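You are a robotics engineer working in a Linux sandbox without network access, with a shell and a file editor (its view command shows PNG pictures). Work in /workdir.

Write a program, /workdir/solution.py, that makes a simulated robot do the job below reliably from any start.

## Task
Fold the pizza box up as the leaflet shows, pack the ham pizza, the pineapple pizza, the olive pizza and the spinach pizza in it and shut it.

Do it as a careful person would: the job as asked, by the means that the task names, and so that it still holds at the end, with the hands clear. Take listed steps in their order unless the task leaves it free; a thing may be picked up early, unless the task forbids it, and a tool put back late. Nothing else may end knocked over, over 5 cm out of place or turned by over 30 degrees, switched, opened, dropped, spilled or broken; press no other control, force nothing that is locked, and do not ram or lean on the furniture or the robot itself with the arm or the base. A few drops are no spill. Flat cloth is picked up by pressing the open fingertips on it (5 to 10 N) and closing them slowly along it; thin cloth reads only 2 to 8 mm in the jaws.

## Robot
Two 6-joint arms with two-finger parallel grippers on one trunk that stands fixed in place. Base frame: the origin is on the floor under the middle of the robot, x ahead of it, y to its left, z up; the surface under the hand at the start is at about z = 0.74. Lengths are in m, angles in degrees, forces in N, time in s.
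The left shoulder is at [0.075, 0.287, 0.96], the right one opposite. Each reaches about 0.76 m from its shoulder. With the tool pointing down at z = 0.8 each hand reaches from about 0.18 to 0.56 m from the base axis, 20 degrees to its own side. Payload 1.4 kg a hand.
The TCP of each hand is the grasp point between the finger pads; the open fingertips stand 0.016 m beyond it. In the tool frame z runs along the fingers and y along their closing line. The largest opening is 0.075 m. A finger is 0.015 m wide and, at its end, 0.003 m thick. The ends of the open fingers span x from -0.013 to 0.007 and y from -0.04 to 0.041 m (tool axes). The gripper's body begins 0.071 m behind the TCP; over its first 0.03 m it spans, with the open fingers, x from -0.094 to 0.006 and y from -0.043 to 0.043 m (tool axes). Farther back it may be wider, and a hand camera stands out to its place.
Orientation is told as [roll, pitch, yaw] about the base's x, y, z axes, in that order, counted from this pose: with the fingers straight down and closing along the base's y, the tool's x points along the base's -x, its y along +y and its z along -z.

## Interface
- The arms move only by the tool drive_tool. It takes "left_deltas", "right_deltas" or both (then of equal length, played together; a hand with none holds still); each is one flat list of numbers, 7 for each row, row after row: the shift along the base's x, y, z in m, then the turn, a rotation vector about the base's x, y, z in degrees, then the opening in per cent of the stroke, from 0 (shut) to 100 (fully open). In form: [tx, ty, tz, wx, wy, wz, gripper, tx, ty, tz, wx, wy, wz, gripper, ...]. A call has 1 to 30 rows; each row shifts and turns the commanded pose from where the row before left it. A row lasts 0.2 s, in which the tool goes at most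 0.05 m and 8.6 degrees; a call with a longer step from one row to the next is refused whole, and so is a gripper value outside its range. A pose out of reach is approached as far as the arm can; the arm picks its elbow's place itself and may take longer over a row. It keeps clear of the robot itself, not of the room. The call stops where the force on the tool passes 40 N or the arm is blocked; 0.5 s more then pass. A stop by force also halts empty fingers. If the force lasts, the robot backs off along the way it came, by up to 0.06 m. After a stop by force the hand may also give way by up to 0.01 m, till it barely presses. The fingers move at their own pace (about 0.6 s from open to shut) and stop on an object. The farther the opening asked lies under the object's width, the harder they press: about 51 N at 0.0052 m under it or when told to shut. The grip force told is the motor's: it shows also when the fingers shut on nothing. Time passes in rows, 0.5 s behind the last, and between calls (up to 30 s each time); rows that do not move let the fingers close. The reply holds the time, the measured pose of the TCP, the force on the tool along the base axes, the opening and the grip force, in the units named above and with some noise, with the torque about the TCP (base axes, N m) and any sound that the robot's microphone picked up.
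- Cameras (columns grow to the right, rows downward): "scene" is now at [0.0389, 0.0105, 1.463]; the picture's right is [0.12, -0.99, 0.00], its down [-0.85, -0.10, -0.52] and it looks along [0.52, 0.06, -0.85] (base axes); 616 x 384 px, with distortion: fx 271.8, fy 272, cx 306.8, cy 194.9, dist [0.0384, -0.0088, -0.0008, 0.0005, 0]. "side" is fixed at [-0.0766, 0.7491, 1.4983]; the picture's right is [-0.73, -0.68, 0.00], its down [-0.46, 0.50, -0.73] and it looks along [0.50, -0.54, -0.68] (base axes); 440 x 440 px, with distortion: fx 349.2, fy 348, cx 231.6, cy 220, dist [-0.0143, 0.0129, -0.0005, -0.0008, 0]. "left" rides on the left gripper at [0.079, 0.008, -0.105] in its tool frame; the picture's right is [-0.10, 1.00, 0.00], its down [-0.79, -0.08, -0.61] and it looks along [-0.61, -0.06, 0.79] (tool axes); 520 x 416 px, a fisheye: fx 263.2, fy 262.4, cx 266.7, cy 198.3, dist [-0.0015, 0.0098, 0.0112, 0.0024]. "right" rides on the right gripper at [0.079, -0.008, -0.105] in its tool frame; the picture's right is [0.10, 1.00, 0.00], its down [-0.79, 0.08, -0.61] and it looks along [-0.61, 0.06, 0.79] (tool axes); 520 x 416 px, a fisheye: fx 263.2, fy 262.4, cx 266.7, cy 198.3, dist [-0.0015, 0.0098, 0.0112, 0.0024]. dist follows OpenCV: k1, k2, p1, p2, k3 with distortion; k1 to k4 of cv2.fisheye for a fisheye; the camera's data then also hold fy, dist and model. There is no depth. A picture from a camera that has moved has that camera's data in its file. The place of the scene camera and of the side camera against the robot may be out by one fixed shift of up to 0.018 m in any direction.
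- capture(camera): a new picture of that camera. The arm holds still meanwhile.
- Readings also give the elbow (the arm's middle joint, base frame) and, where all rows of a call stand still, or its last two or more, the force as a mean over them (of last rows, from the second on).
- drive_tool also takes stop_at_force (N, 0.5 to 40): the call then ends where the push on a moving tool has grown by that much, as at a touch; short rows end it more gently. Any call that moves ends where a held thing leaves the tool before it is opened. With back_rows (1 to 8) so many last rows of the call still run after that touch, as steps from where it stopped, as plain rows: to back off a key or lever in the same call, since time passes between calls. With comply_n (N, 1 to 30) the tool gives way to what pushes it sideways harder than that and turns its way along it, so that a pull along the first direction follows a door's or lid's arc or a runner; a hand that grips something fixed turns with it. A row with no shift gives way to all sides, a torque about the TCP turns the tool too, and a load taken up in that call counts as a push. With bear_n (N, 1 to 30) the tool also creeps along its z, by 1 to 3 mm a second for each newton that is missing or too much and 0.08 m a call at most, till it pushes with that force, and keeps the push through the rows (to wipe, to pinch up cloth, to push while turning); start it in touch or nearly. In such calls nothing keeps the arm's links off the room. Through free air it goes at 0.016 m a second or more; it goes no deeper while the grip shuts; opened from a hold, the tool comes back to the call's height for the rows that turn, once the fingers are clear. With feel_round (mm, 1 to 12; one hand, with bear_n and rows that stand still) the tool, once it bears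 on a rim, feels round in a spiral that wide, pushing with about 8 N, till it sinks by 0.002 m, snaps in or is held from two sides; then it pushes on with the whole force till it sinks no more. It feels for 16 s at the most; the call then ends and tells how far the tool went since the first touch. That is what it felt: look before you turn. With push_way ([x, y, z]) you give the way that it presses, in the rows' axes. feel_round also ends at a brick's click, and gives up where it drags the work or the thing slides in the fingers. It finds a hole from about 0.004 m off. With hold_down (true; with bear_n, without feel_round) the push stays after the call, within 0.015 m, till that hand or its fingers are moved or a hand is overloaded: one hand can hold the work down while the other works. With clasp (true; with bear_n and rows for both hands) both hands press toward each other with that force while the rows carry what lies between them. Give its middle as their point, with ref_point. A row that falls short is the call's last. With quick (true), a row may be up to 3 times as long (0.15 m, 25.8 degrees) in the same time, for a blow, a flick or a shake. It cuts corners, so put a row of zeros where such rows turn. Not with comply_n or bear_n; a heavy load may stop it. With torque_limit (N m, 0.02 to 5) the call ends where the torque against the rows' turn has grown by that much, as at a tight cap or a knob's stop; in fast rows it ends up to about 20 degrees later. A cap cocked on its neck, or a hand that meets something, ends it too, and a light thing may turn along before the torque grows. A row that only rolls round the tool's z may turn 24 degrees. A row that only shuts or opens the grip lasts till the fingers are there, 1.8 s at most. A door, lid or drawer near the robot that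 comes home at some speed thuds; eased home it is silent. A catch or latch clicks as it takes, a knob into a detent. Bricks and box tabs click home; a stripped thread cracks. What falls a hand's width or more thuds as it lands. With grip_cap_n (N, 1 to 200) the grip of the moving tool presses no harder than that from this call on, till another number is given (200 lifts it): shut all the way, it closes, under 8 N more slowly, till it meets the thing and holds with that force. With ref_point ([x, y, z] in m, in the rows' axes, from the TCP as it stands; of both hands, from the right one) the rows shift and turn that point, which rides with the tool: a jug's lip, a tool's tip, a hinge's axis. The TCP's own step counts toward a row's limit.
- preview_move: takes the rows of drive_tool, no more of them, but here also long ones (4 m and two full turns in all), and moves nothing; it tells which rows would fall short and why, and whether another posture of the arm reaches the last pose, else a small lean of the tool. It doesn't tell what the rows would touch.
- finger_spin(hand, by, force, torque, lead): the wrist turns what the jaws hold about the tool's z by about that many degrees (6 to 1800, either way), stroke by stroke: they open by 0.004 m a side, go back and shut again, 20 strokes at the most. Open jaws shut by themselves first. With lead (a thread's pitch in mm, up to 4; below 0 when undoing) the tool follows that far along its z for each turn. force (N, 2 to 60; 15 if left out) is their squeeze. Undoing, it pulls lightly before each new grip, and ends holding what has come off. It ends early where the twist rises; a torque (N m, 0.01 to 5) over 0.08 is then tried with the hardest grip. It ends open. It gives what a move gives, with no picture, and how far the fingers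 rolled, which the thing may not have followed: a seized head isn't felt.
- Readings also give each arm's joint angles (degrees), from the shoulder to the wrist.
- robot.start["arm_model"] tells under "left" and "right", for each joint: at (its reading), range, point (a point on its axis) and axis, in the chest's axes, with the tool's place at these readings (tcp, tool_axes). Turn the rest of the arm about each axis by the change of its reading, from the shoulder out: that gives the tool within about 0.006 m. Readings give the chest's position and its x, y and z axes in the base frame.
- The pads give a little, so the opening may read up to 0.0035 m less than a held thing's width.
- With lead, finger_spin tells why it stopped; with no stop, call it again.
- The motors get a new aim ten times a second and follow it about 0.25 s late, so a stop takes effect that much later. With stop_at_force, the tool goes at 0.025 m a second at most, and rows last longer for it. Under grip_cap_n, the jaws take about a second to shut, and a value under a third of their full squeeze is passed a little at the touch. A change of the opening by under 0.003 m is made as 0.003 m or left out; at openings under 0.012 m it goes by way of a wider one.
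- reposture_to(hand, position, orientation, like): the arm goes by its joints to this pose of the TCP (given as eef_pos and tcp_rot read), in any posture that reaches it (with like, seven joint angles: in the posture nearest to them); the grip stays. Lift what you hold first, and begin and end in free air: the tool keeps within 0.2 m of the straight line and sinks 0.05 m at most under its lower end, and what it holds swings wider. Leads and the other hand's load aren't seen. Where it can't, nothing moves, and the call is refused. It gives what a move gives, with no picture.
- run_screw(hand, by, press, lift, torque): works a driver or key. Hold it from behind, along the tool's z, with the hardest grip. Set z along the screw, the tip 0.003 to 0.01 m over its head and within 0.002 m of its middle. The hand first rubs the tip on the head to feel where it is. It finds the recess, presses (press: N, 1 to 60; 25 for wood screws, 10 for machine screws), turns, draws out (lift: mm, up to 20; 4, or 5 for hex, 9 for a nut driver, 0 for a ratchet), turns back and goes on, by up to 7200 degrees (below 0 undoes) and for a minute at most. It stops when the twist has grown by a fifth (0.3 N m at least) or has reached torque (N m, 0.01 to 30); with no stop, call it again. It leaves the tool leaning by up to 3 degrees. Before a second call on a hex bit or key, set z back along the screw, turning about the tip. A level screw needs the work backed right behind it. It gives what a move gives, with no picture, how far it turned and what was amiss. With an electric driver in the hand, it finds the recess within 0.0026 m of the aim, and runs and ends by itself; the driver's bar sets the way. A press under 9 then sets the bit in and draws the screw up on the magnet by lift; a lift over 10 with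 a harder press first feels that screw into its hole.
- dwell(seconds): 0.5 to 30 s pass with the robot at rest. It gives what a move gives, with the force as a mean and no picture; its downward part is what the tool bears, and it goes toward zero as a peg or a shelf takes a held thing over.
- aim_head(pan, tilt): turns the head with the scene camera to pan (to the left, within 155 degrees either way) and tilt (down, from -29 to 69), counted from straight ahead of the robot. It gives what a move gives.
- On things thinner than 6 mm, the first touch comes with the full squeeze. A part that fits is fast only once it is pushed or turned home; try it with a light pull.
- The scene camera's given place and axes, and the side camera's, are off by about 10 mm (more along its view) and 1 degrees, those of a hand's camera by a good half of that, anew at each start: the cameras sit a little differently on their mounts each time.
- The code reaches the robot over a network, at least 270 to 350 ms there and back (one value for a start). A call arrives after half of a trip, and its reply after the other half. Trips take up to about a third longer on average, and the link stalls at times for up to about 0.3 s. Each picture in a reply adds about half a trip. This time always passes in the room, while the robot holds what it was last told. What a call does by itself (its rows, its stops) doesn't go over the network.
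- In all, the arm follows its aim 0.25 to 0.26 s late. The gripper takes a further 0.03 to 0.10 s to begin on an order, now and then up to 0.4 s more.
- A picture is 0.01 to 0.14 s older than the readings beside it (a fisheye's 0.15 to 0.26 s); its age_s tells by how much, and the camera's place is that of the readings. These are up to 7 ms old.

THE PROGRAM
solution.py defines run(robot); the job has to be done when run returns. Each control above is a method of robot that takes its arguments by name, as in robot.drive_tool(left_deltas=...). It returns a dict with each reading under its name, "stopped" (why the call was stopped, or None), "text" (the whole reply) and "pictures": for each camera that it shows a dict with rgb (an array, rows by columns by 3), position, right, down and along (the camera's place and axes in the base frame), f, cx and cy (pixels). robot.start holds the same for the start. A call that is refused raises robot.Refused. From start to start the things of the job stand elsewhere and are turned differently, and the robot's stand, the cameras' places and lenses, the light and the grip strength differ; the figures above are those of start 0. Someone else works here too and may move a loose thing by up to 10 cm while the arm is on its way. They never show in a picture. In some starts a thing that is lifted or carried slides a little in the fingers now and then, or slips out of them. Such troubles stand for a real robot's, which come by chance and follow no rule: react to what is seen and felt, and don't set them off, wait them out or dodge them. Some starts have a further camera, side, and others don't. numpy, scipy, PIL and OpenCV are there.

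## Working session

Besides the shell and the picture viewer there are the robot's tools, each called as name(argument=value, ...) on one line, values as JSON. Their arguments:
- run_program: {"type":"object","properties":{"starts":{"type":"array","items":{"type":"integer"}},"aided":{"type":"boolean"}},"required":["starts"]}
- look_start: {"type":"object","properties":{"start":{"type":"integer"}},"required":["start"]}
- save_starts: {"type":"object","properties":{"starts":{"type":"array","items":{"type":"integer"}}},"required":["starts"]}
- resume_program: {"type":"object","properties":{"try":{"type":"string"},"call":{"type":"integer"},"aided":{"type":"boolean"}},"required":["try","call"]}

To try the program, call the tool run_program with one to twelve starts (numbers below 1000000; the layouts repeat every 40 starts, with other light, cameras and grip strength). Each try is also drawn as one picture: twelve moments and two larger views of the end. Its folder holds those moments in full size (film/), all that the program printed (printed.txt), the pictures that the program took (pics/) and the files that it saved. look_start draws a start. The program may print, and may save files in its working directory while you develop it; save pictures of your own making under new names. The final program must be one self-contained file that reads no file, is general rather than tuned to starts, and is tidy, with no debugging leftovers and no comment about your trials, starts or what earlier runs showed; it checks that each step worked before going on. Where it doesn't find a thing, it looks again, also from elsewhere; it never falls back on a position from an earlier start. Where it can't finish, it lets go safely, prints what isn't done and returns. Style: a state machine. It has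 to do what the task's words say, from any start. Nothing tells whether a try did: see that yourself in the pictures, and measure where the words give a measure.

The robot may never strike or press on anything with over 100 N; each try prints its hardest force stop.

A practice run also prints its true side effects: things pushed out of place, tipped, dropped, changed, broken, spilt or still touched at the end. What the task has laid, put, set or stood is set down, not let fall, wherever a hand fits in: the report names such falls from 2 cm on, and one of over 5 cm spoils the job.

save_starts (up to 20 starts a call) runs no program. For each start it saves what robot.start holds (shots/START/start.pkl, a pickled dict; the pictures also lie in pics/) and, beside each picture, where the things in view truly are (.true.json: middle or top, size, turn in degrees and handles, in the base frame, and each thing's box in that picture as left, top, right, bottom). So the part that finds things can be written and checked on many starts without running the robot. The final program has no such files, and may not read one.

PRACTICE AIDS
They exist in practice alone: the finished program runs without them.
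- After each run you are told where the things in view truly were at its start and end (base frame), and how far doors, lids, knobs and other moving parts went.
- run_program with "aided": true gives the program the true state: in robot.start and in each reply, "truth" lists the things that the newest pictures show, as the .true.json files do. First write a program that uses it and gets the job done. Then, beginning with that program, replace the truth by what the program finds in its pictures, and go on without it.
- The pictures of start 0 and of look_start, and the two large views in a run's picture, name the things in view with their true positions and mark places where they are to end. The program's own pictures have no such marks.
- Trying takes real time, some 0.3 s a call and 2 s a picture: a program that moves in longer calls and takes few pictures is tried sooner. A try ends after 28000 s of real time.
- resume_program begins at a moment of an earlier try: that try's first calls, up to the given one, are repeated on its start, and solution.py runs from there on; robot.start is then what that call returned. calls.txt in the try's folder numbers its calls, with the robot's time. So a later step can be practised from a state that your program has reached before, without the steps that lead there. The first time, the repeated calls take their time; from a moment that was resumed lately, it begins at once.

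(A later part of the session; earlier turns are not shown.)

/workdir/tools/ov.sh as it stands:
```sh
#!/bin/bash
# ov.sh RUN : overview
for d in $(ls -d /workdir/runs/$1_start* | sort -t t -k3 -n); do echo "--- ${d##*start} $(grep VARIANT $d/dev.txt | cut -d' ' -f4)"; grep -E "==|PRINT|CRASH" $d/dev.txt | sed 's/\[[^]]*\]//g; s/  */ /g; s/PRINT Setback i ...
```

```bash
cd /workdir && tools/ov.sh 077 | cut -c1-220
```

```text
--- 45 
153 SIDES 395s ls=84 rs=85; 329 EARS 885s lfe=88 rfe=83 lbe=94 rbe=90; 438 INNER_WALL 1194s lfe=82 wt=12 iw=77; 476 FRONT_WALL 1285s rs=83 lfe=84 fw=32; 522 LOCK 1383s ls=89 rs=89 lfe=90 rfe=90 fw=89 wt=89 iw=90; 711 LID
--- 46 
117 SIDES 299s ls=84 rs=84; 288 EARS 770s lfe=86 rfe=82 lbe=95 rbe=89; 371 INNER_WALL 1000s ls=81 lfe=83 wt=6 iw=82; 409 FRONT_WALL 1100s rs=82 lfe=85 fw=36; 452 LOCK 1197s ls=89 rs=89 lfe=90 rfe=90 fw=89 wt=86 iw=94; 61
--- 47 
145 SIDES 351s ls=84 rs=85 lbe=-3; 309 EARS 812s lfe=86 rfe=83 lbe=95 rbe=89; 358 ! the left hand falls short; 458 INNER_WALL 1213s ls=84 wt=46 iw=35; 513 FRONT_WALL 1335s fw=31; 580 LOCK 1477s ls=90 rs=90 lfe=90 rfe=90 
--- 48 
50 ! the left hand falls short; 70 ! the left hand falls short; 91 ! the left hand falls short; 
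--- 49 
171 SIDES 490s ls=84 rs=85; 330 EARS 1064s lfe=85 rfe=83 lbe=95 rbe=81; 462 ! the left hand falls short; 535 INNER_WALL 1678s ls=83 lfe=82 wt=3 iw=82; 586 FRONT_WALL 1818s rs=82 lfe=85 fw=32; 646 LOCK 1945s ls=89 rs=89 l
--- 50 
143 SIDES 363s ls=84 rs=82 lbe=-2; 307 EARS 813s lfe=86 rfe=82 lbe=94 rbe=90; 405 INNER_WALL 1071s lfe=82 wt=26 iw=58; 460 FRONT_WALL 1221s ls=83 rs=80 lfe=86 fw=33; 509 LOCK 1323s ls=89 rs=89 lfe=90 rfe=90 fw=89 wt=88 i
--- 51 
159 SIDES 387s ls=84 rs=84; 323 EARS 841s lfe=87 rfe=84 lbe=95 rbe=90; 435 INNER_WALL 1139s lfe=85 wt=25 iw=54; 489 FRONT_WALL 1260s fw=32; 538 LOCK 1361s ls=89 rs=89 lfe=90 rfe=90 fw=89 wt=89 iw=90; 763 LID_EDGES 1901s 
--- 52 
130 SIDES 305s ls=84 rs=83; 307 EARS 777s ls=82 lfe=88 rfe=83 lbe=95 rbe=92; 353 ! the left hand falls short; 426 INNER_WALL 1097s lfe=84 wt=7 iw=81; 484 FRONT_WALL 1242s lfe=86 fw=35; 544 LOCK 1369s ls=89 rs=89 lfe=90 r
--- 53 
152 SIDES 388s ls=84 rs=84; 330 EARS 880s ls=82 lfe=89 rfe=79 lbe=94 rbe=88; 447 INNER_WALL 1188s ls=85 wt=2 iw=72; 548 FRONT_WALL 1396s rs=80 fw=33; 613 LOCK 1526s ls=89 rs=89 lfe=90 rfe=90 fw=89 wt=84 iw=95; 813 LID_ED
--- 54 
159 SIDES 378s ls=80 rs=84; 312 EARS 808s lfe=85 rfe=82 lbe=96 rbe=92; 421 INNER_WALL 1120s ls=79 lfe=82 wt=11 iw=80; 476 FRONT_WALL 1274s rs=81 lfe=83 fw=36; 531 LOCK 1392s ls=89 rs=89 lfe=90 rfe=90 fw=89 wt=85 iw=94; 7
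--- 55 
144 SIDES 347s ls=83 rs=84; 308 EARS 843s lfe=83 rfe=83 lbe=94 rbe=78; 396 ! the left hand falls short; 463 INNER_WALL 1226s ls=81 lfe=80 wt=14 iw=76; 543 FRONT_WALL 1419s rs=82 lfe=83 fw=36; 596 LOCK 1531s ls=89 rs=89 l
--- 56 
119 SIDES 283s ls=84 rs=84; 283 EARS 726s lfe=87 rfe=82 lbe=95 rbe=90; 522 ! the inner wall does not stay up; 560 INNER_WALL 1346s ls=82 lfe=84 wt=3 iw=82; 611 FRONT_WALL 1469s rs=80 fw=38; 662 LOCK 1573s ls=89 rs=89 lfe
```

```bash
cd /workdir && cat fin/h_job.py
```

```text
# ---------------------------------------------------------------- the job

SLOT_PLACES = [(36, 36), (-32, 36), (36, -36), (-32, -36)]
LOCKED = {'left side': 89, 'right side': 89, 'left front ear': 90, 'right front ear': 90, 'front wall': 89, 'wall top': 87, 'inner wall': 92}
ATTEMPTS, STROKES, SHUT_ANGLE = 6, 12, 174


class State(Enum):
    SURVEY = 'finding the blank, the pizzas and the leaflet'
    SIDES = 'raising the side walls'
    SECOND_HAND = 'sighting the right hand in'
    EARS = 'folding the ears in'
    INNER_WALL = 'creasing the inner wall'
    FRONT_WALL = 'raising the front wall'
    LOCK = 'locking the inner wall over the ears'
    LID_EDGES = 'folding up the wings and the flap of the lid'
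    BACK_WALL = 'raising the back wall'
    PACK = 'packing the pizzas'
    SHUT = 'shutting the lid'
    DONE = 'done'


def slots(u, v):
    return [Slot(u, v, twist, slant) for slant in (-24, -10) for twist in (35, 55)]


class Job(Worker):
    """The state machine: each state does its step, checks it and names the next state."""

    def __init__(self, robot):
        super().__init__(robot)
        self.state, self.setbacks = State.SURVEY, Counter()
        self.board, self.folded, self.packed = None, set(), []

    def run(self):
        while self.state is not State.DONE:
            if self.setbacks[self.state] >= ATTEMPTS:
                states = list(State)
                print('Not done:', '; '.join(state.value for state in states[states.index(self.state):-1]) + '.')
                return
            self.step()
        print('The box is folded, packed and shut.')

    def step(self):
        try:
            if self.setbacks[self.state] and self.state is not State.SURVEY:
                self.find_things()
            self.state = getattr(self, self.state.name.lower())()
        except Exception as setback:
            print(f'Setback in {self.state.value}: {setback}')
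            self.setbacks[self.state] += 1
            self.free_hands()

    def free_hands(self):
        """Let go, rise and park; a hand that is stopped on the way tries again from where it is."""
        for arm, _ in product(self.arms.values(), range(3)):
            arm.relax()
            try:
                if arm.want.place[2] < TABLE + 150:
                    gap = min(arm.width + 20, OPEN) if arm.width > 1.5 else 0
                    away = 100 * unit(arm.want.turn[:, 2] + UP)
                    away[0] = max(away[0], 230 - arm.want.place[0])
                    self.do(arm, [arm.want.but(gap=gap, hold=0.4), arm.want.free(away, gap=gap)], IN_ROOM)
                self.park(arm)
            except (Setback, self.robot.Refused):
                continue

    def find_things(self):
        """Find the box, the board and the leaflet with the head, turned another way if need be; gives the picture that shows them."""
        for pan, tilt in ((18, 58), (5, 52), (30, 64)):
            self.robot.aim_head(pan=pan, tilt=tilt)
            self.robot.dwell(seconds=0.5)
            picture = self.picture()
            self.belief.loosen(MOUNT['scene'], (1, 1, 1, 0.2, 0.2, 0.2))
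            if self.sight_box(picture) and self.place_things(picture):
                return picture
        return None

    def sight_box(self, picture):
        """Fit the box to the head's picture: where it was last, where its silhouette stands out, or round about."""
        last, found = self.belief.state[BOX], find_box(picture, self.belief)
        around = [last + 75 * vec(cos(bearing), sin(bearing), 0) for bearing in range(0, 360, 60)]
        for placing in [last, found, *around] if self.things else [found]:
            self.belief.reset(BOX, placing, (12, 12, 3))
            if self.study([picture]):
                return True
        self.belief.reset(BOX, last, (12, 12, 3))
        return False

    def place_things(self, picture):
        self.belief.place(picture)
        (board, board_score), (leaflet, leaflet_score) = find_board(picture), find_leaflet(picture)
        if board_score > 0.45:
            self.board = table_frame(*board)
            self.things['board'] = block(self.board, (-BOARD / 2, -BOARD / 2, -99), (BOARD / 2, BOARD / 2, BOARD_TOP))
            self.things['pizzas'] = block(self.board, (-74, -74, -99), (74, 74, BOARD_TOP + PIZZA_TOP))
        if leaflet_score > 0.7:
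            origin, axes = table_frame(*leaflet)
            normals, offsets = self.things['leaflet'] = block((origin, axes), (0, 0, -99), LEAFLET)
            normals[3] = axes @ unit(vec(-1, 0, LEAFLET_SLOPE))
            offsets[3] = normals[3] @ origin
        return len(self.things) == 3

    def survey(self):
        self.belief.reset(np.arange(len(DOUBT)), 0, DOUBT)
        self.things = {}
        for arm in self.arms.values():
            self.park(arm)
        picture = self.find_things()
        if not picture:
            raise Setback('the box, the board and the leaflet are not all in sight')
        self.calibrate(self.left)
        self.place_things(picture)
        return State.SIDES

    def angles(self, *likely):
        """The angles at which a panel is sought: any, once something has gone wrong."""
        return ANY_ANGLE if self.setbacks[self.state] else likely

    def bend(self, panel):
        """Pictures tell the turn of the inner wall, but hardly which of its two creases has made it."""
        return self.belief[panel] + self.belief['wall top'] * (panel == 'inner wall')

    def fold(self, flaps, later=()):
        """Stroke a panel over until it stays at its angle; gives the pictures that show it there."""
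        panel, goal, stuck, misses = flaps[0].panel, flaps[0].goal, False, 0
        flap = self.arrange(flaps, later)
        self.look(self.left, flap.views(), panel if self.setbacks[self.state] else None)
        for _ in range(STROKES):
            angle = self.bend(panel)
            if self.room(flap.needs())[0] < 0:
                flap = self.arrange(flaps, later)
            gap = self.stroke(flap, 0 if stuck else angle, misses)
            pictures = self.look(self.left, flap.views(), panel, np.arange(2, min(2.5 * angle + 60, 104), 8), moved=7)
            stuck = gap < 20 and self.bend(panel) < STEEP
            misses += self.bend(panel) < FLAT
            goal -= flap.slack * (self.bend(panel) > 0.65 * flap.goal and (gap < 20 or angle > 0.8 * flap.goal))
            if self.bend(panel) >= goal:
                self.folded.add(panel)
                return pictures
        raise Setback(f'the {panel} does not stay up')

    def stance(self, flap):
        """How far inside the crease the inner finger stands, the hand's roll and its gap."""
        arm, (origin, axes) = self.left, self.belief.frame()
        tip, upright = (arm.place(finger=flap.pose(0, 0, 0).finger) - origin) @ axes, arm.want.turn[:, 2] @ axes
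        return (flap.hinge - tip) @ flap.out, np.arctan2(upright @ flap.out, upright[2]) / DEGREE, arm.width

    def stroke(self, flap, angle, misses):
        """Gives the gap that the jaws have closed to; a stop on the way only cuts the stroke short."""
        arm = self.left
        self.perform(arm, flap.approach(angle))
        try:
            if angle >= FLAT:
                self.do(arm, flap.stroke(angle))
            elif self.catch_edge(flap):
                self.do(arm, flap.lift(self.stance(flap)[0], arm.width, misses))
            if flap.is_over(angle, arm.width):
                self.do(arm, flap.overbend(angle))
        except Setback:
            arm.relax()
        stance = self.stance(flap)
        self.do(arm, flap.leave(*stance))
        return stance[2]

    def catch_edge(self, flap):
        """Land astride a flat panel and close the jaws, till they meet its edge."""
        arm, roll = self.left, 2.4
        for _ in range(3):
            self.do(arm, [flap.levelled(roll).free(-3 * UP, speed=60)])
            roll = self.level(flap, roll)
            self.do(arm, [flap.pinch(roll)])
            if arm.width > flap.width + 5:
                return True
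            slipped = self.stance(flap)[0] < flap.inset(0) - 12
            self.do(arm, [flap.pose(self.stance(flap)[0], roll, arm.width, 0, 8), flap.levelled(roll).free(6 * UP)])
            roll += -0.8 if slipped else 1.0
        return False

    def level(self, flap, roll):
        """The roll at which both fingertips bear."""
        arm = self.left
        for step in (0.7, 0.7, 0.7, 0.5, 0.4, 0):
            self.do(arm, [flap.levelled(roll)])
            share = 0.5 - arm.moment @ self.belief.frame()[1] @ np.cross(UP, flap.out) / (flap.force * arm.width)
            if 0.3 < share < 0.9:
                break
            roll += step * np.sign(0.5 - share)
        return roll

    def fold_each(self, steps, later=()):
        for k, flaps in enumerate(steps):
            if flaps[0].panel not in self.folded:
                self.fold(flaps, [*steps[k + 1:], *later])

    def sides(self):
        self.fold_each([side_walls(LEFT), side_walls(RIGHT)], [[Ear(side, BACK)] for side in (LEFT, RIGHT)])
        return State.SECOND_HAND

    def second_hand(self):
        self.arrange([Ear(RIGHT, BACK)], [[Ear(LEFT, BACK)]])
        self.park(self.left)
        self.calibrate(self.right)
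        return State.EARS

    def ears(self):
        ears = [Ear(RIGHT, BACK), Ear(LEFT, BACK), Ear(RIGHT, FRONT), Ear(LEFT, FRONT)]
        steps = [[ear] for ear in ears] + [inner_walls(), hooks()]
        for k, ear in enumerate(ears):
            if self.belief[ear.panel] < ear.goal - 4:
                self.arrange([ear], steps[k + 1:k + 3])
                self.fold_ear(ear)
        return State.INNER_WALL

    def fold_ear(self, ear):
        arm, helper = self.arms[ear.hand], self.arms[ear.helper]
        self.park(helper)
        self.look(arm, ear.views(), ear.panel, self.angles(-12, -3))
        self.perform(helper, ear.holder())
        for pinches in range(4):
            if self.belief[ear.panel] < 38:
                self.perform(arm, ear.sweep())
                self.look(arm, ear.views(), ear.panel, range(0, 80, 8))
            if self.belief[ear.panel] >= ear.goal - 2 * pinches:
                self.let_go(helper)
                return
            if self.belief[ear.panel] >= 38:
                self.perform(arm, ear.pinch(4 * pinches))
                self.look(arm, ear.views(), ear.panel, range(44, 110, 8))
        raise Setback(f'the {ear.panel} does not stay in')

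    def inner_wall(self):
        self.park(self.right)
        pictures = self.fold(inner_walls(), [hooks(), [FrontWall()]])
        self.study(pictures, {'wall top': (8, 75), 'inner wall': (10, 45, 80)})
        return State.FRONT_WALL

    def front_wall(self):
        self.fold(hooks(), [[FrontWall()]])
        return State.LOCK

    def lock(self):
        """The tabs are home when both have clicked and the wall stays up."""
        front, views = self.arrange([FrontWall()]), hooks()[0].views()
        self.look(self.left, views, 'front wall', self.angles(self.belief['front wall']))
        for _ in range(3):
            if self.belief['front wall'] < 80:
                self.roll_over(front)
            elif self.clicks < 2:
                self.perform(self.left, front.astride())
            else:
                break
            self.press_home(front)
            self.look(self.left, views, 'front wall', range(42, 92, 8), moved=10)
        if self.belief['front wall'] < 80 or self.clicks < 2 and not self.setbacks[self.state]:
            raise Setback('the tabs do not hold in their slots')
        self.rigid = LOCKED
        for panel, angle in LOCKED.items():
            self.belief.expect(panel, angle, 1)
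        return State.LID_EDGES

    def roll_over(self, front):
        """Raise the front wall and roll the inner wall over; a finger that gets ahead has pushed the box along."""
        arm, rest, play = self.left, max(self.belief['front wall'], 32), vec(1.5, 1.5, 1.5, 4.5, 4.5, 4.5)
        self.clicks = 0
        self.perform(self.right, front.holder())
        self.perform(arm, front.entry(rest))
        for angle in np.linspace(rest, 84, 6):
            self.do(arm, [front.raised(angle, rest)])
            arm.correct(play)
        for pose in front.roll():
            self.bear(arm, pose)
            lag = self.lag(arm)
            if arm.width > pose.gap + 9 or np.linalg.norm(lag) > 20:
                raise Setback('the inner wall does not roll over')
            shift = np.clip(lag[0] - 2, 0, 3) * self.belief.frame()[1][:, 0]
            self.belief.state[BOX[:2]] += shift[:2]
            arm.want = arm.want.moved(shift)
            arm.correct(play)
        for panel, angle in (('front wall', 50), ('wall top', 25), ('inner wall', 87)):
            self.belief.expect(panel, angle, 10)

    def press_home(self, front):
        """Press the double wall down, and work the tabs to and fro over their slots till they click."""
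        arm = self.left
        arm.trim[:] = 0
        for gap, force in ((18, 15), (22, 19), (26, 23)):
            self.bear(arm, front.straddle(gap, force, hold=0.8))
            if arm.place()[2] < TABLE + 9:
                break
        if self.right.want.push.any():
            self.let_go(self.right)
        self.park(self.right)
        for pose in front.lock():
            self.bear(arm, pose)
        palm = pose.but(push=arm.want.push)
        for cap in (5, 5, 8, 8, 12, 18, 25):
            if self.clicks < 2:
                self.bear(arm, palm.but(grip=0, cap=cap))
                self.bear(arm, palm)
        self.do(arm, [arm.want.free(0, gap=12), arm.want.free(0, gap=OPEN, hold=0.4), arm.want.free(95 * UP, gap=OPEN)], IN_ROOM)
        if self.clicks:
            for panel, angle in (('wall top', 88), ('inner wall', 91)):
                self.belief.expect(panel, angle, 1)

    def lid_edges(self):
        self.fold_each([wings(LEFT), wings(RIGHT), lid_flaps()])
        return State.BACK_WALL

    def back_wall(self):
        back = self.arrange([BackWall()], [slots(*SLOT_PLACES[0]), slots(*SLOT_PLACES[-1])])
        self.look(self.left, [back.view()], 'back wall', self.angles(0))
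        if self.belief['back wall'] < 15:
            self.perform(self.right, back.holder())
            self.perform(self.left, back.bend())
            self.let_go(self.right)
            self.park(self.right)
            self.study([self.picture(self.left, back.view())], {'back wall': range(0, 60, 10), 'lid': (0, 15, 30)}, moved=8)
        if self.lid_angle() < 20:
            raise Setback('the back wall has not risen')
        return State.PACK

    def lid_angle(self):
        return self.belief['back wall'] + self.belief['lid']

    def footing(self, place):
        """The point of the board, the box's floor or the table that lies under a place."""
        for (origin, axes), half, height in ((self.board, BOARD / 2, BOARD_TOP), (self.belief.frame(), 92, CARD)):
            if np.abs((place[:2] - origin[:2]) @ axes[:2, :2]).max() < half:
                return vec(*place[:2], TABLE + height)
        return vec(*place[:2], TABLE)

    def spot_pizzas(self, picture, middle, reach):
        """The feet of the pizzas that a picture shows near a place."""
        found = find_pizzas(picture, middle[:2] - reach, middle[:2] + reach, self.footing(middle)[2] - TABLE)
        return [self.footing(place) for place, score in found if score > 0.55]

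    def in_box(self, foot):
        origin, axes = self.belief.frame()
        return ((foot - origin) @ axes)[:2]

    def unpacked(self, feet):
        return [foot for foot in feet if all(np.linalg.norm(self.in_box(foot) - place) > 28 for place in self.packed)]

    def find_pizza(self):
        """The nearest pizza that is still to be packed: on the board, or wherever one has come to lie."""
        board, box = self.board[0], self.belief.frame()[0]
        for middle in (board, (board + box) / 2, box, *(board + shift for shift in ((-90, 0, 0), (90, 0, 0), (0, -110, 0))), box - (110, 60, 0)):
            view = Pose(middle + (-5, -5, 165), yaw(35) @ pitch(-10), OPEN)
            found = self.unpacked(self.spot_pizzas(self.picture(self.right, view, IN_ROOM), middle, 170))
            if found:
                return min(found, key=lambda foot: np.linalg.norm(foot - box)), found
        raise Setback('no pizza is in sight')

    def take_pizza(self, slant):
        """Pick a pizza up, looking once more from just above it; gives the grip."""
        arm, (foot, others) = self.right, self.find_pizza()
        for _ in range(4):
            solids = [self.things['leaflet'], *self.box_solids(NAMES[1:]), *(disc(each) for each in others if np.linalg.norm(each - foot) > 35)]
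            grip = max((holding_pizza(foot, twist, slant) for twist in (35, 10, 60, -15, 85, -40)),
                       key=lambda grip: min(arm.room_for([grip.but(gap=OPEN), grip.free(70 * UP)], [part[None] for part in IN_ROOM], solids)[0], 12))
            self.perform(arm, [grip.free(80 * UP, gap=OPEN), grip.free(40 * UP, gap=OPEN)], IN_ROOM)
            others = self.unpacked(self.spot_pizzas(self.picture(arm), foot, 130))
            if not others:
                self.do(arm, [grip.free(100 * UP, gap=OPEN, hold=0.2)], IN_ROOM)
                others = self.unpacked(self.spot_pizzas(self.picture(arm), foot, 130)) or self.find_pizza()[1]
            old, foot = foot, min(others, key=lambda each: np.linalg.norm(each - foot))
            if np.linalg.norm(foot - old) < 18:
                grip = grip.moved(foot - old)
                self.do(arm, [grip.free(24 * UP, gap=OPEN), grip.free(0, gap=OPEN, speed=60, hold=0.2)], IN_ROOM)
                grip = grip.moved(1.5 * max(arm.place()[2] - grip.place[2] - 3, 0) * UP)
                self.do(arm, [grip.free(0, gap=OPEN), grip.but(hold=1.0), grip.moved(70 * UP, speed=100)], IN_ROOM)
                if self.holds_pizza():
                    return grip
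                break
        raise Setback('the pizza is not in the jaws')

    def holds_pizza(self):
        """The jaws have stopped short of their opening, or they press."""
        arm = self.right
        return arm.want.cap == PIZZA_GRIP and arm.width + arm.squeeze > PIZZA_OPENING + 2.2 and arm.width < 58

    def set_down(self, grip, frame):
        self.do(self.right, [grip.moved(45 * UP, hold=0.4)], frame)
        self.right.correct()
        self.do(self.right, [grip.moved(-2 * UP, speed=60, hold=0.4), grip.free(0, gap=62, hold=0.6), grip.free(100 * UP, gap=62)], frame)

    def deliver(self, slot):
        """Bring a pizza over its slot, make sure of the box and set it down; after a mishap it goes back where it lay."""
        arm, above = self.right, slot.pose().moved(80 * UP, speed=120, hold=0.2)
        grip = self.take_pizza(slot.slant)
        try:
            self.travel(arm, above)
            if not self.study([self.picture(arm)]):
                self.travel(arm, grip.moved(120 * UP, speed=120), IN_ROOM)
                self.find_things()
            self.travel(arm, above)
            if not self.holds_pizza():
                raise Setback('the pizza has slipped out')
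        except Setback:
            if self.holds_pizza():
                self.travel(arm, grip.moved(80 * UP, speed=120), IN_ROOM)
                self.set_down(grip, IN_ROOM)
            raise
        self.set_down(slot.pose(), None)

    def pack(self):
        while len(self.packed) < 4:
            free = [place for place in SLOT_PLACES if all(np.linalg.norm(place - each) > 35 for each in self.packed)]
            slot = self.arrange(slots(*free[0]), [slots(*free[-1])])
            self.park(self.left)
            self.deliver(slot)
            picture = self.look(self.right, [slot.view()])[0]
            places = [self.in_box(foot) for foot in self.spot_pizzas(picture, self.belief.frame()[0], 100)]
            places = [place for place in places if np.linalg.norm(place - free[0]) < 20]
            if not places:
                raise Setback('the pizza does not lie in its place')
            self.packed.append(places[0])
        return State.SHUT

    def lids(self):
        return [Lid(slant, twist, self.belief['back wall'], self.belief['lid']) for slant in (-8, -16) for twist in (80, 60)]

    def sight_lid(self, lid):
        """Measure the lid from before and beside the box, whether it is open, shut or has sprung back."""
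        for shift in (0, vec(-20, 0, 30)):
            beside = self.picture(self.right, lid.watch().moved(shift))
            before = self.picture(self.left, lid.view().moved(shift))
            self.belief.loosen(MOUNT['right'], (3, 3, 3, 0.2, 0.2, 0.2))
            if self.study([before, beside], {'back wall': (15, 40, 65, 88), 'lid': range(0, 91, 10)}, moved=10):
                return replace(lid, wall=self.belief['back wall'], lid=self.belief['lid'])
        raise Setback('the lid is not where it should be')

    def shut(self):
        if self.setbacks[self.state]:
            self.sight_lid(self.lids()[0])
        if self.lid_angle() < SHUT_ANGLE:
            lid = self.sight_lid(self.arrange(self.lids()))
            self.close(lid)
            self.sight_lid(lid)
        if self.lid_angle() < SHUT_ANGLE:
            raise Setback('the lid does not stay shut')
        for arm in self.arms.values():
            self.park(arm)
        return State.DONE

    def close(self, lid):
        """Draw the lid over and tuck it in; the hand then rises clear of it, however far it has got."""
        arm = self.left
        try:
            self.perform(self.right, lid.holder())
            self.perform(arm, lid.draw())
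            self.let_go(self.right)
            self.travel(self.right, lid.watch().but(hold=0.2))
            for angle, poses in ((140, lid.lower()), (150, lid.tuck())):
                self.follow_lid(angle)
                self.do(arm, poses)
            if np.linalg.norm(self.lag(arm)) < 25:
                self.do(arm, lid.seat())
        finally:
            arm.relax()
            self.do(arm, [arm.want.free(0, gap=OPEN), arm.want.free((TABLE + 245 - arm.want.place[2]) * UP, gap=OPEN)], IN_ROOM)

    def follow_lid(self, angle):
        """Make sure that the lid has come along, and find the box under the hand that holds it."""
        self.belief.expect('back wall', 90, 2)
        seen = self.study([self.picture(self.right)], {'lid': (angle - 105, angle - 93, angle - 81)}, moved=15)
        if not seen or self.lid_angle() < angle - 14:
            raise Setback('the lid does not come along')
        self.study([self.picture(self.left)], moved=3)


def run(robot):
    Job(robot).run()
```

```bash
cd /workdir && cat tools/ov.sh tools/show.sh; for s in 45 46 47 48 49 50 51 52 53 54 55 56; do echo "--- $s"; grep -E '==|PRINT|CRASH' runs/077_start$s/dev.txt | sed -E 's/\[[^]]*\]//' | awk '{ if ($0 ~ /==/) {printf "%s:%s %s %s; ", $1, $2, $3, $4} else print "\n   " $0}' | cut -c1-330; echo; done
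```

```text
#!/bin/bash
# ov.sh RUN : overview
for d in $(ls -d /workdir/runs/$1_start* | sort -t t -k3 -n); do echo "--- ${d##*start} $(grep VARIANT $d/dev.txt | cut -d' ' -f4)"; grep -E "==|PRINT|CRASH" $d/dev.txt | sed 's/\[[^]]*\]//g; s/  */ /g; s/PRINT Setback in [^:]*:/!/; s/== //; s/; the commanded.*//; s/(the readings.*//' | grep -v "SURVEY\|SECOND" | cut -c1-90 | awk '{printf "%s; ", $0} END{print ""}'; done
#!/bin/bash
# show.sh RUN FROM TO [go]
awk -v a=$2 -v b=$3 '$1>=a && $1<=b' /workdir/runs/$1/dev.txt | if [ -z "$4" ]; then grep -v " go "; else cat; fi | sed 's/SEE [0-9]*/SEE/; s/ [0-9.]*s$//; s/  */ /g; s/(the readings.*//; s/the force on the tool passed its limit at//' | cut -c1-120
--- 45
23:== SURVEY 45s; 153:== SIDES 395s; 167:== SECOND_HAND 428s; 329:== EARS 885s; 438:== INNER_WALL 1194s; 476:== FRONT_WALL 1285s; 522:== LOCK 1383s; 711:== LID_EDGES 1847s; 741:== BACK_WALL 1944s; 
   755 PRINT Setback in packing the pizzas: stopped in row 1 (right hand): the held thing left the tool; the commanded pose is now the measured one

   776 PRINT Setback in packing the pizzas: stopped in row 14 (right hand): the held thing left the tool; the commanded pose is now the measured one

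   802 PRINT Setback in packing the pizzas: the pizza does not lie in its place

--- 46
23:== SURVEY 44s; 117:== SIDES 299s; 142:== SECOND_HAND 352s; 288:== EARS 770s; 371:== INNER_WALL 1000s; 409:== FRONT_WALL 1100s; 452:== LOCK 1197s; 610:== LID_EDGES 1592s; 640:== BACK_WALL 1688s; 725:== PACK 1840s; 761:== SHUT 1963s; 
   761 PRINT The box is folded, packed and shut.

--- 47
23:== SURVEY 40s; 145:== SIDES 351s; 170:== SECOND_HAND 408s; 309:== EARS 812s; 
   358 PRINT Setback in creasing the inner wall: the left hand falls short
458:== INNER_WALL 1213s; 513:== FRONT_WALL 1335s; 580:== LOCK 1477s; 774:== LID_EDGES 1962s; 804:== BACK_WALL 2055s; 
   869 PRINT Setback in packing the pizzas: stopped in row 10 (right hand): the held thing left the tool; the commanded pose is now the measured one

   906 PRINT Setback in packing the pizzas: stopped in row 8 (right hand): the held thing left the tool; the commanded pose is now the measured one

   928 PRINT Setback in packing the pizzas: stopped in row 6 (right hand): the held thing left the tool; the commanded pose is now the measured one

--- 48
23:== SURVEY 45s; 
   50 PRINT Setback in raising the side walls: the left hand falls short

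   70 PRINT Setback in raising the side walls: the left hand falls short

   91 PRINT Setback in raising the side walls: the left hand falls short

--- 49
23:== SURVEY 46s; 171:== SIDES 490s; 185:== SECOND_HAND 538s; 330:== EARS 1064s; 
   462 PRINT Setback in creasing the inner wall: the left hand falls short
535:== INNER_WALL 1678s; 586:== FRONT_WALL 1818s; 646:== LOCK 1945s; 829:== LID_EDGES 2397s; 

--- 50
23:== SURVEY 44s; 143:== SIDES 363s; 157:== SECOND_HAND 402s; 307:== EARS 813s; 405:== INNER_WALL 1071s; 460:== FRONT_WALL 1221s; 509:== LOCK 1323s; 
   635 PRINT Setback in folding up the wings and the flap of the lid: the right wing is not where it should be
781:== LID_EDGES 1979s; 811:== BACK_WALL 2069s; 
   823 PRINT Setback in packing the pizzas: stopped in row 9 (right hand): the held thing left the tool; the commanded pose is now the measured one

   860 PRINT Setback in packing the pizzas: stopped in row 8 (right hand): the held thing left the tool; the commanded pose is now the measured one
932:== PACK 2291s; 980:== SHUT 2465s; 

--- 51
23:== SURVEY 44s; 159:== SIDES 387s; 173:== SECOND_HAND 425s; 323:== EARS 841s; 435:== INNER_WALL 1139s; 489:== FRONT_WALL 1260s; 538:== LOCK 1361s; 763:== LID_EDGES 1901s; 793:== BACK_WALL 1993s; 
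   826 PRINT Setback in packing the pizzas: stopped in row 8 (right hand): the held thing left the tool; the commanded pose is now the measured one

   842 PRINT Setback in packing the pizzas: stopped in row 9 (right hand): the held thing left the tool; the commanded pose is now the measured one

   858 PRINT Setback in packing the pizzas: stopped in row 8 (right hand): the held thing left the tool; the commanded pose is now the measured one

--- 52
22:== SURVEY 39s; 130:== SIDES 305s; 155:== SECOND_HAND 360s; 307:== EARS 777s; 
   353 PRINT Setback in creasing the inner wall: the left hand falls short
426:== INNER_WALL 1097s; 484:== FRONT_WALL 1242s; 544:== LOCK 1369s; 760:== LID_EDGES 1895s; 790:== BACK_WALL 1987s; 
   813 PRINT Setback in packing the pizzas: stopped in row 10 (right hand): the held thing left the tool; the commanded pose is now the measured one
902:== PACK 2207s; 
   937 PRINT Setback in shutting the lid: the lid does not come along

--- 53
23:== SURVEY 43s; 152:== SIDES 388s; 177:== SECOND_HAND 449s; 330:== EARS 880s; 447:== INNER_WALL 1188s; 548:== FRONT_WALL 1396s; 613:== LOCK 1526s; 813:== LID_EDGES 1993s; 843:== BACK_WALL 2084s; 
   855 PRINT Setback in packing the pizzas: stopped in row 9 (right hand): the held thing left the tool; the commanded pose is now the measured one

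   925 PRINT Setback in packing the pizzas: stopped in row 8 (right hand): the held thing left the tool; the commanded pose is now the measured one

   941 PRINT Setback in packing the pizzas: stopped in row 8 (right hand): the held thing left the tool; the commanded pose is now the measured one

--- 54
23:== SURVEY 45s; 159:== SIDES 378s; 173:== SECOND_HAND 415s; 312:== EARS 808s; 421:== INNER_WALL 1120s; 476:== FRONT_WALL 1274s; 531:== LOCK 1392s; 744:== LID_EDGES 1931s; 774:== BACK_WALL 2020s; 
   786 PRINT Setback in packing the pizzas: stopped in row 11 (right hand): the held thing left the tool; the commanded pose is now the measured one

   823 PRINT Setback in packing the pizzas: stopped in row 9 (right hand): the held thing left the tool; the commanded pose is now the measured one

   860 PRINT Setback in packing the pizzas: stopped in row 11 (right hand): the held thing left the tool; the commanded pose is now the measured one

--- 55
23:== SURVEY 47s; 144:== SIDES 347s; 169:== SECOND_HAND 410s; 308:== EARS 843s; 
   396 PRINT Setback in creasing the inner wall: the left hand falls short
463:== INNER_WALL 1226s; 543:== FRONT_WALL 1419s; 596:== LOCK 1531s; 819:== LID_EDGES 2069s; 849:== BACK_WALL 2158s; 
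   893 PRINT Setback in packing the pizzas: stopped in row 9 (right hand): the held thing left the tool; the commanded pose is now the measured one
961:== PACK 2377s; 

--- 56
22:== SURVEY 43s; 119:== SIDES 283s; 144:== SECOND_HAND 344s; 283:== EARS 726s; 
   522 PRINT Setback in creasing the inner wall: the inner wall does not stay up
560:== INNER_WALL 1346s; 611:== FRONT_WALL 1469s; 662:== LOCK 1573s; 889:== LID_EDGES 2132s; 919:== BACK_WALL 2226s; 
   931 PRINT Setback in packing the pizzas: stopped in row 7 (right hand): the held thing left the tool; the commanded pose is now the measured one
1020:== PACK 2424s; 
```

```bash
cd /workdir && cat fin/f_moves.py
```

```text
# ---------------------------------------------------------------- the moves, in the box frame

LEFT, RIGHT, FRONT, BACK = 1, -1, -1, 1
WALL, FLAT, STEEP = 48.0, 9.0, 20.0
SIDE_NAMES, END_NAMES = {LEFT: 'left', RIGHT: 'right'}, {FRONT: 'front', BACK: 'back'}
ACROSS = yaw(-90)


def press(place, turn, force):
    """Shut fingers come along their axis and hold the floor down."""
    down = Pose(vec(*place, CARD), turn, speed=40)
    return [down.free(90 * turn[:, 2]), down.free(10 * turn[:, 2], hold=0.2), down, down.but(push=-force * UP, hold=0.2)]


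@dataclass
class Flap:
    """A panel that one hand folds: one finger holds the card down inside the crease, the other rolls the panel over."""
    panel: str
    hinge: np.ndarray
    out: np.ndarray
    width: float
    turn: np.ndarray
    goal: float
    slack: float = 4.0  # by so much the goal is lowered each time that the panel has been bent far over
    deepest: float = 31.0
    roll: float = 48.0
    force: float = 21.0

    def pose(self, inset, roll, gap, load=1.0, z=CARD, share=0.0, **more):
        turn, inner = lean(self.out, roll) @ self.turn, -np.sign(self.turn[:, 1] @ self.out)
        place = self.hinge - inset * self.out + z * UP - inner * share * gap * turn[:, 1]
        return Pose(place, turn, gap, inner * (1 - 2 * share), -load * self.force * (UP + 0.15 * self.out), **more)

    def views(self):
        """From one side alone, the panel's edge looks the same at two angles."""
        return [Pose(self.hinge + offset * self.out + 95 * UP, self.turn, OPEN) for offset in (-62, 18)]

    def inset(self, angle):
        return min(23, 65 - self.width) if angle < FLAT else min(self.deepest, 69 - self.width * cos(angle))

    def approach(self, angle):
        inset = self.inset(angle) - 5
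        above = self.pose(inset, 2, OPEN, 0, 22 + self.width * sin(angle), hold=0.2)
        return [above.free(40 * UP), above, self.pose(inset, 2, OPEN, 0, 8, speed=80)]

    def levelled(self, roll):
        return self.pose(self.inset(0), roll, min(self.inset(0) + self.width + 9, OPEN), share=0.3, hold=0.2)

    def pinch(self, roll):
        """The edge of the flat panel is pinched against the grip of the pressing finger."""
        return self.pose(self.inset(0), roll, self.inset(0) + self.width, share=0.3, grip=self.width + 2, cap=0.62 * self.force)

    def lift(self, inset, gap, misses):
        """Too hard a pinch makes the inner finger slip, too light a one loses the edge."""
        return [self.pose(inset, -32, gap - 3, 0.95, grip=self.width + 2, cap=11 + 1.5 * (misses % 4))]

    def landing(self, angle):
        inset, roll = self.inset(angle), np.interp(angle, (10, 25), (-1, -2.5))
        return [self.pose(inset, roll, OPEN, 0, 0, speed=60), self.pose(inset, roll, OPEN, 0.95, hold=0.2)]

    def span(self, angle):
        return self.inset(angle) + self.width * cos(angle)

    def stroke(self, angle):
        """The outer finger takes the slanting panel along."""
        inset, pinch = self.inset(angle), {'grip': 0, 'cap': 8.5}
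        return [*self.landing(angle), self.pose(inset, -5, self.span(angle), 0.95, **pinch), self.pose(inset, -43, 46, 0.9, hold=0.8, **pinch)]

    def is_over(self, angle, gap):
        """Whether the jaws have closed over the panel, instead of sticking on its edge."""
        return angle > STEEP and gap < 0.73 * self.inset(angle) + 0.45 * self.width

    def overbend(self, angle):
        """The panel goes far over, and is held there for the card to yield."""
        return [self.pose(self.inset(angle), -self.roll, 20, 0.8, grip=0, cap=0.9 * self.force, hold=11)]

    def leave(self, inset, roll, gap):
        """The push ends where the inner finger has come to stand, or it would drag the box."""
        return [self.pose(inset, 0.8 * roll, max(gap + 6, 48), 0.5), self.pose(inset, 0.45 * roll, 70, 0), self.pose(inset + 3, -3, OPEN, 0, 14),
                self.pose(max(inset, 20), 0, OPEN, 0, 90)]

    def needs(self):
        return {'left': [*self.views(), self.levelled(3), self.stroke(20)[-1], self.overbend(60)[0]]}


class InnerWall(Flap):
    """Till the right one of its two creases has yielded, the inner finger holds the narrow wall top down."""

    def inset(self, angle):
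        return 10 if FLAT <= angle < 28 else super().inset(angle)


class Hook(Flap):
    """The front wall, with the inner wall standing on it, may not go past the upright."""

    def stroke(self, angle):
        inset = self.inset(angle)
        pinch = {'grip': 0.7 * inset + 47, 'cap': 0.5 * self.force}
        return [*self.landing(angle), self.pose(inset, -5, 68, 0.95, **pinch), self.pose(inset, -45, pinch['grip'], 0.9, hold=3, **pinch)]

    def is_over(self, angle, gap):
        return False

    def needs(self):
        return {'left': [*self.views(), self.levelled(3), self.stroke(20)[-1]]}


def side_walls(side):
    return [Flap(f'{SIDE_NAMES[side]} side', vec(u, 94 * side, 0), vec(0, side, 0), WALL, pitch(slant), 82, roll=51)
            for u, slant in ((-10, 0), (-10, -12), (20, 0), (-30, -20))]


def wings(side):
    return [Flap(f'{SIDE_NAMES[side]} wing', vec(u, 90.5 * side, 0), vec(0, side, 0), 39.5, pitch(slant), 110, 11, deepest=38)
            for u, slant in ((235, 0), (250, -12), (225, 0), (260, -20))]


def inner_walls():
    return [InnerWall('inner wall', vec(-144.5, 18, 0), vec(-1, 0, 0), 46.5, ACROSS @ pitch(slant), 82, 14, deepest=28) for slant in (0, -12)]


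def hooks():
    return [Hook('front wall', vec(-89, 12, 0), vec(-1, 0, 0), 57, ACROSS @ pitch(-20), 32)]


def lid_flaps():
    return [Flap('flap', vec(305, 0, 0), vec(1, 0, 0), 40.5, ACROSS @ pitch(slant), 72, roll=43, force=20) for slant in (-15, 0, -25)]


@dataclass
class Ear:
    """An ear is swept in by the shut fingers, then pinched toward its side wall, while the other hand holds the floor."""
    side: int
    end: int

    def __post_init__(self):
        self.hand, self.helper = HANDS[::self.side]
        self.panel = f'{self.hand} {END_NAMES[self.end]} ear'
        self.goal = 82 if self.end == FRONT else 88

    def ways(self, angle):
        """Along the ear, and the way that it turns."""
        return vec(self.end * cos(angle), -self.side * sin(angle), 0), vec(-self.end * sin(angle), -self.side * cos(angle), 0)

    def holder(self):
        return press((18 * (self.end == BACK), -35 * self.side), lean((0, -self.side), 25), 14)

    def views(self):
        u, tilt, slant = {(LEFT, BACK): (140, 12, 0), (RIGHT, BACK): (95, 16, -15)}.get((self.side, self.end), (-50, 12, 0))
        return [Pose(vec(u - back, v * self.side, 105), lean((0, self.side), tilt) @ pitch(slant), OPEN) for back, v in ((0, 30), (45, 80))]

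    def swept(self, angle, load=1.0, **more):
        tilt, slant, twist = (25, -5, 0) if self.end == BACK else (10, -22, 97) if self.side == LEFT else (25, -5, 160)
        along, ahead = self.ways(angle)
        place = vec(86 * self.end, 94 * self.side, np.interp(angle, (35, 80), (10, 16))) + 38 * along - 6 * ahead
        push = load * np.interp(angle, (-10, 20, 150), (0, 1, 3.5)) * ahead
        return Pose(place, lean((0, self.side), tilt) @ pitch(slant) @ yaw(twist), push=push, speed=80, **more)

    def sweep(self):
        moves = [*map(self.swept, (-35, 0, 25, 50, 65, 80)), self.swept(95, hold=1.6), self.swept(75, 0.5), self.swept(55, 0), self.swept(30, 0)]
        return [moves[0].free(70 * UP), *moves, moves[-1].free(60 * UP)]

    def pinched(self, angle, load=1.0, **more):
        """The inner finger's nearest corner lies on the ear, and the outer finger backs the side wall."""
        tilt, slant = {(LEFT, BACK): (3, -10), (LEFT, FRONT): (3, 0), (RIGHT, BACK): (12, -25), (RIGHT, FRONT): (12, -10)}[self.side, self.end]
        turn, z = lean((0, self.side), tilt) @ pitch(slant), np.interp(angle, (50, 100), (30, 34))
        corners = []
        for x, flare in ((5, 0), (-5, -0.84)):
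            for face in (0, -self.side):
                corner, edge = turn @ DOWN @ vec(x, 3 * face, 0), turn @ DOWN @ vec(flare, 0.305 * face, -1)
                corners += [corner, corner + edge * (WALL - z - corner[2]) / edge[2]]
        along, ahead = self.ways(angle)
        depths = np.array(corners) @ ahead
        contact = np.average(corners, 0, np.exp(depths / 1.5))
        place = vec(86 * self.end, np.interp(angle, (90, 140), (95, 98.5)) * self.side, z) + (41 - contact @ along) * along - (CARD / 2 + depths.max()) * ahead
        gap = (95.5 + np.interp(angle, (115, 140), (13, 5)) - self.side * place[1]) / cos(tilt)
        push = vec(-self.end * load * np.interp(angle, (60, 100, 150), (0, 2.5, 1.5)), 0, 0)
        return Pose(place, turn, gap, -self.side, push, speed=60, **more)

    def pinch(self, extra=0):
        deepest = self.pinched((143 if self.end == FRONT else 157) + extra, hold=10)
        clear = deepest.free(vec(0, self.side * (deepest.gap + 4 - OPEN), 0), gap=OPEN, speed=60, hold=0.2)
        return [self.pinched(28).free(45 * UP), *map(self.pinched, (28, 60, 85, 110, 130)), deepest, clear, clear.free(55 * UP)]

    def needs(self):
        return {self.hand: [*self.views(), *map(self.swept, (-35, 50, 95)), *self.pinch()[1::5]], self.helper: self.holder()[::3]}


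class FrontWall:
    """The creased front wall is raised against the ears, and the inner wall is rolled over them."""
    ASIDE, RIDGE = 48, -85.5

    @staticmethod
    def turn(tilt, slant=-15):
        return lean((-1, 0), tilt) @ ACROSS @ pitch(slant)

    def holder(self):
        return press((-5, -28), lean((0, -1), 30), 23)

    def raised(self, angle, rest):
        """The near finger bears the wall: at first its top corner, then its face."""
        tilt, overlap = np.interp(angle, (25, 60), (40, 45)), np.interp(angle, (25, 84), (22, 27))
        corner = vec(-88 - 56 * cos(angle) - 1.5 * sin(angle), self.ASIDE, 1.5 + 55 * sin(angle))
        along = vec(sin(tilt), 0, -cos(tilt)) if tilt < 90 - angle else vec(cos(angle), 0, -sin(angle))
        push = np.interp(angle, (rest, rest + 0.5 * (84 - rest), 84), (0, 5, 9)) * vec(sin(angle), 0, 0.6 * cos(angle))
        return Pose(corner + overlap * along, self.turn(tilt), OPEN, -1, push, speed=60, hold=0.2)

    def entry(self, rest):
        beside = self.raised(rest, rest).moved(vec(-16, 0, 0))
        return [beside.free(vec(-16, 0, 42)), beside]

    def roll(self):
        """The near finger keeps the front wall up, and the far one presses the inner wall over and down."""
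        steps = [(45, 75, 29, 9, 0), (45, 50, 29, 8, 0), (40, 43, 29, 6.5, 2), (33, 37, 28, 5, 4), (24, 30, 27, 3.5, 5), (16, 25, 25, 3, 6), (8, 20, 22, 2, 7), (0, 16, 18, 1, 8)]
        return [Pose(vec(-92, self.ASIDE, z), self.turn(tilt), gap, -1, vec(ahead, 0, -down), speed=60, cap=30, hold=0.4) for tilt, gap, z, ahead, down in steps]

    def straddle(self, gap, force, slant=-15, **more):
        """The fingertips stand on either side of the double wall."""
        return Pose(vec(self.RIDGE, self.ASIDE, CARD), self.turn(0, slant), gap, push=-force * UP, speed=50, **more)

    def astride(self):
        """The jaws close on a double wall that stands up already."""
        wide = self.straddle(OPEN, 0)
        return [wide.free(90 * UP), wide.free(15 * UP), self.roll()[-1]]

    def lock(self):
        """The palm's edge presses the ridge down, till the tabs stand on the floor."""
        palm = Pose(vec(self.RIDGE, -65, 54), self.turn(0, 23), 12, push=-18 * UP, spot=PALM_EDGE, speed=50)
        return [self.straddle(14, 9), self.straddle(14, 9, 15), palm, palm.but(push=-29 * UP, hold=0.6)]

    def needs(self):
        return {'left': [*self.entry(30), self.roll()[0], self.straddle(20, 20), self.lock()[-1]], 'right': self.holder()[::3]}


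def on_lid(wall, lid, along, off, v=0.0):
    """A point along the lid and off its inner face, and the way that the lid turns."""
    ahead = vec(-sin(wall + lid), 0, cos(wall + lid))
    return vec(89 + WALL * cos(wall) + along * cos(wall + lid), v, CARD / 2 + WALL * sin(wall) + along * sin(wall + lid)) + off * ahead, ahead


class BackWall:
    """The back wall is raised with the lid, which is held by its left wing."""

    def holder(self):
        return press((-40, -45), lean((-1, 0), 8) @ yaw(90) @ pitch(-27), 13)

    def view(self):
        return Pose(vec(70, 10, 195), pitch(-15), OPEN)

    def held(self, angle, load=0.0, off=18, **more):
        place, ahead = on_lid(min(angle, 90), max(angle - 90, 0), 108, off, 88)
        return Pose(place, pitch(np.interp(angle, (0, 100), (-12, -72))), CARD, push=load * ahead, speed=100, grip=0, cap=12, **more)

    def bend(self):
        return [self.held(0, off=85).free(0, gap=40), self.held(0).free(0, gap=40, hold=0.2), self.held(0, hold=0.8),
                *(self.held(angle, 1.2) for angle in (15, 30, 45, 60, 75, 90)), self.held(100, 1.2, hold=10),
                self.held(85), self.held(70), self.held(55, hold=0.2), self.held(55).free(0, gap=30), self.held(55, off=80).free(0, gap=30)]

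    def needs(self):
        return {'left': [self.view(), self.held(0, off=70), *map(self.held, (0, 30, 60, 100))], 'right': self.holder()[::3]}


@dataclass
class Lid:
    """The far finger hooks the lid's end and draws it over; then the near finger tucks the flap in."""
    slant: float
    twist: float
    wall: float
    lid: float

    def hooked(self, wall, load=1.0):
        corner, ahead = on_lid(wall, self.lid, 168, -2)
        return Pose(corner - 18 * UP, FrontWall.turn(0, self.slant), OPEN, 1, load * ahead, speed=100)

    def pressed(self, angle, tilt=0, gap=OPEN, force=1.5, hold=0.0):
        place, ahead = on_lid(90, angle - 90, np.interp(angle, (90, 130), (148, 120)), -3)
        return Pose(place, FrontWall.turn(tilt, self.slant), gap, 1, force * ahead, speed=80, hold=hold)

    def view(self):
        return Pose(vec(-70, 0, 205), pitch(-15), OPEN)

    def watch(self):
        """From the side, the other hand sees how the box slides and how far the lid has come."""
        return Pose(vec(-15, -235, 100), yaw(self.twist) @ pitch(-10), OPEN)

    def holder(self):
        """Shut fingers lie on the top of the side wall, ahead of where the wing goes in."""
        down = Pose(vec(-55, -80, 44), lean((0, -1), 45) @ yaw(self.twist - 60), speed=40)
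        return [down.free(vec(0, -25, 70)), down.free(15 * UP, hold=0.2), down, down.but(push=-8 * UP, hold=0.2)]

    def draw(self):
        hook, drawn = self.hooked(self.wall), self.pressed(140, 5, hold=0.2)
        if self.wall + self.lid > 125:
            return [drawn.free(90 * UP), drawn.free(30 * UP), drawn]
        moves = [hook.free(vec(20, 0, 45), turn=FrontWall.turn(12, self.slant)), hook.free(vec(20, 0, 0)), hook]
        moves += [self.hooked(wall) for wall in (60, 75) if wall > self.wall + 5]
        return moves + [self.pressed(angle) for angle in (100, 115, 130) if angle > max(self.wall, 75) + self.lid + 10] + [drawn]

    def lower(self):
        return [self.pressed(150, 10, hold=0.2)]

    def tuck(self):
        return [self.pressed(158, 19, 64), self.pressed(160, 19, 56, hold=0.4), self.pressed(168, 23, 54, hold=0.4), self.pressed(172, 18, 54, hold=0.4)]

    def seat(self):
        return [self.pressed(173, 14, 62), self.pressed(175, 5, hold=0.4), self.pressed(180, force=3, hold=0.4), self.pressed(180, force=6, hold=8)]

    def needs(self):
        return {'left': [self.view(), *self.draw(), *self.tuck()], 'right': [self.watch(), *self.holder()[::3]]}


@dataclass
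class Slot:
    """A pizza's place in the box, and how the hand is turned to set it down there."""
    u: float
    v: float
    twist: float
    slant: float

    def pose(self):
        return holding_pizza(vec(self.u, self.v, CARD), self.twist, self.slant)

    def view(self):
        return self.pose().free(100 * UP, gap=OPEN)

    def needs(self):
        return {'right': [self.pose().but(gap=62), self.view()]}


def holding_pizza(foot, twist, slant):
    return Pose(foot + 7 * UP, yaw(twist) @ pitch(slant), 2 * PIZZA_RADIUS - 8, spot=PADS, grip=PIZZA_OPENING, cap=PIZZA_GRIP)


def handles(belief):
    """Ways to take the box: by its left side wall or, while the lid lies flat, by its left wing."""
    grips = [(vec(u, 94, 28), slant) for u, slant in ((35, -5), (35, -20), (0, -20), (-35, -22), (45, 10))]
    if belief['left wing'] > 70 and belief['back wall'] < 10:
        grips += [(vec(u, 90.5, 22), slant) for u, slant in ((200, -5), (200, -22), (250, 0))]
    return [Pose(place, pitch(slant), CARD, grip=0, cap=25, speed=90) for place, slant in grips]
```

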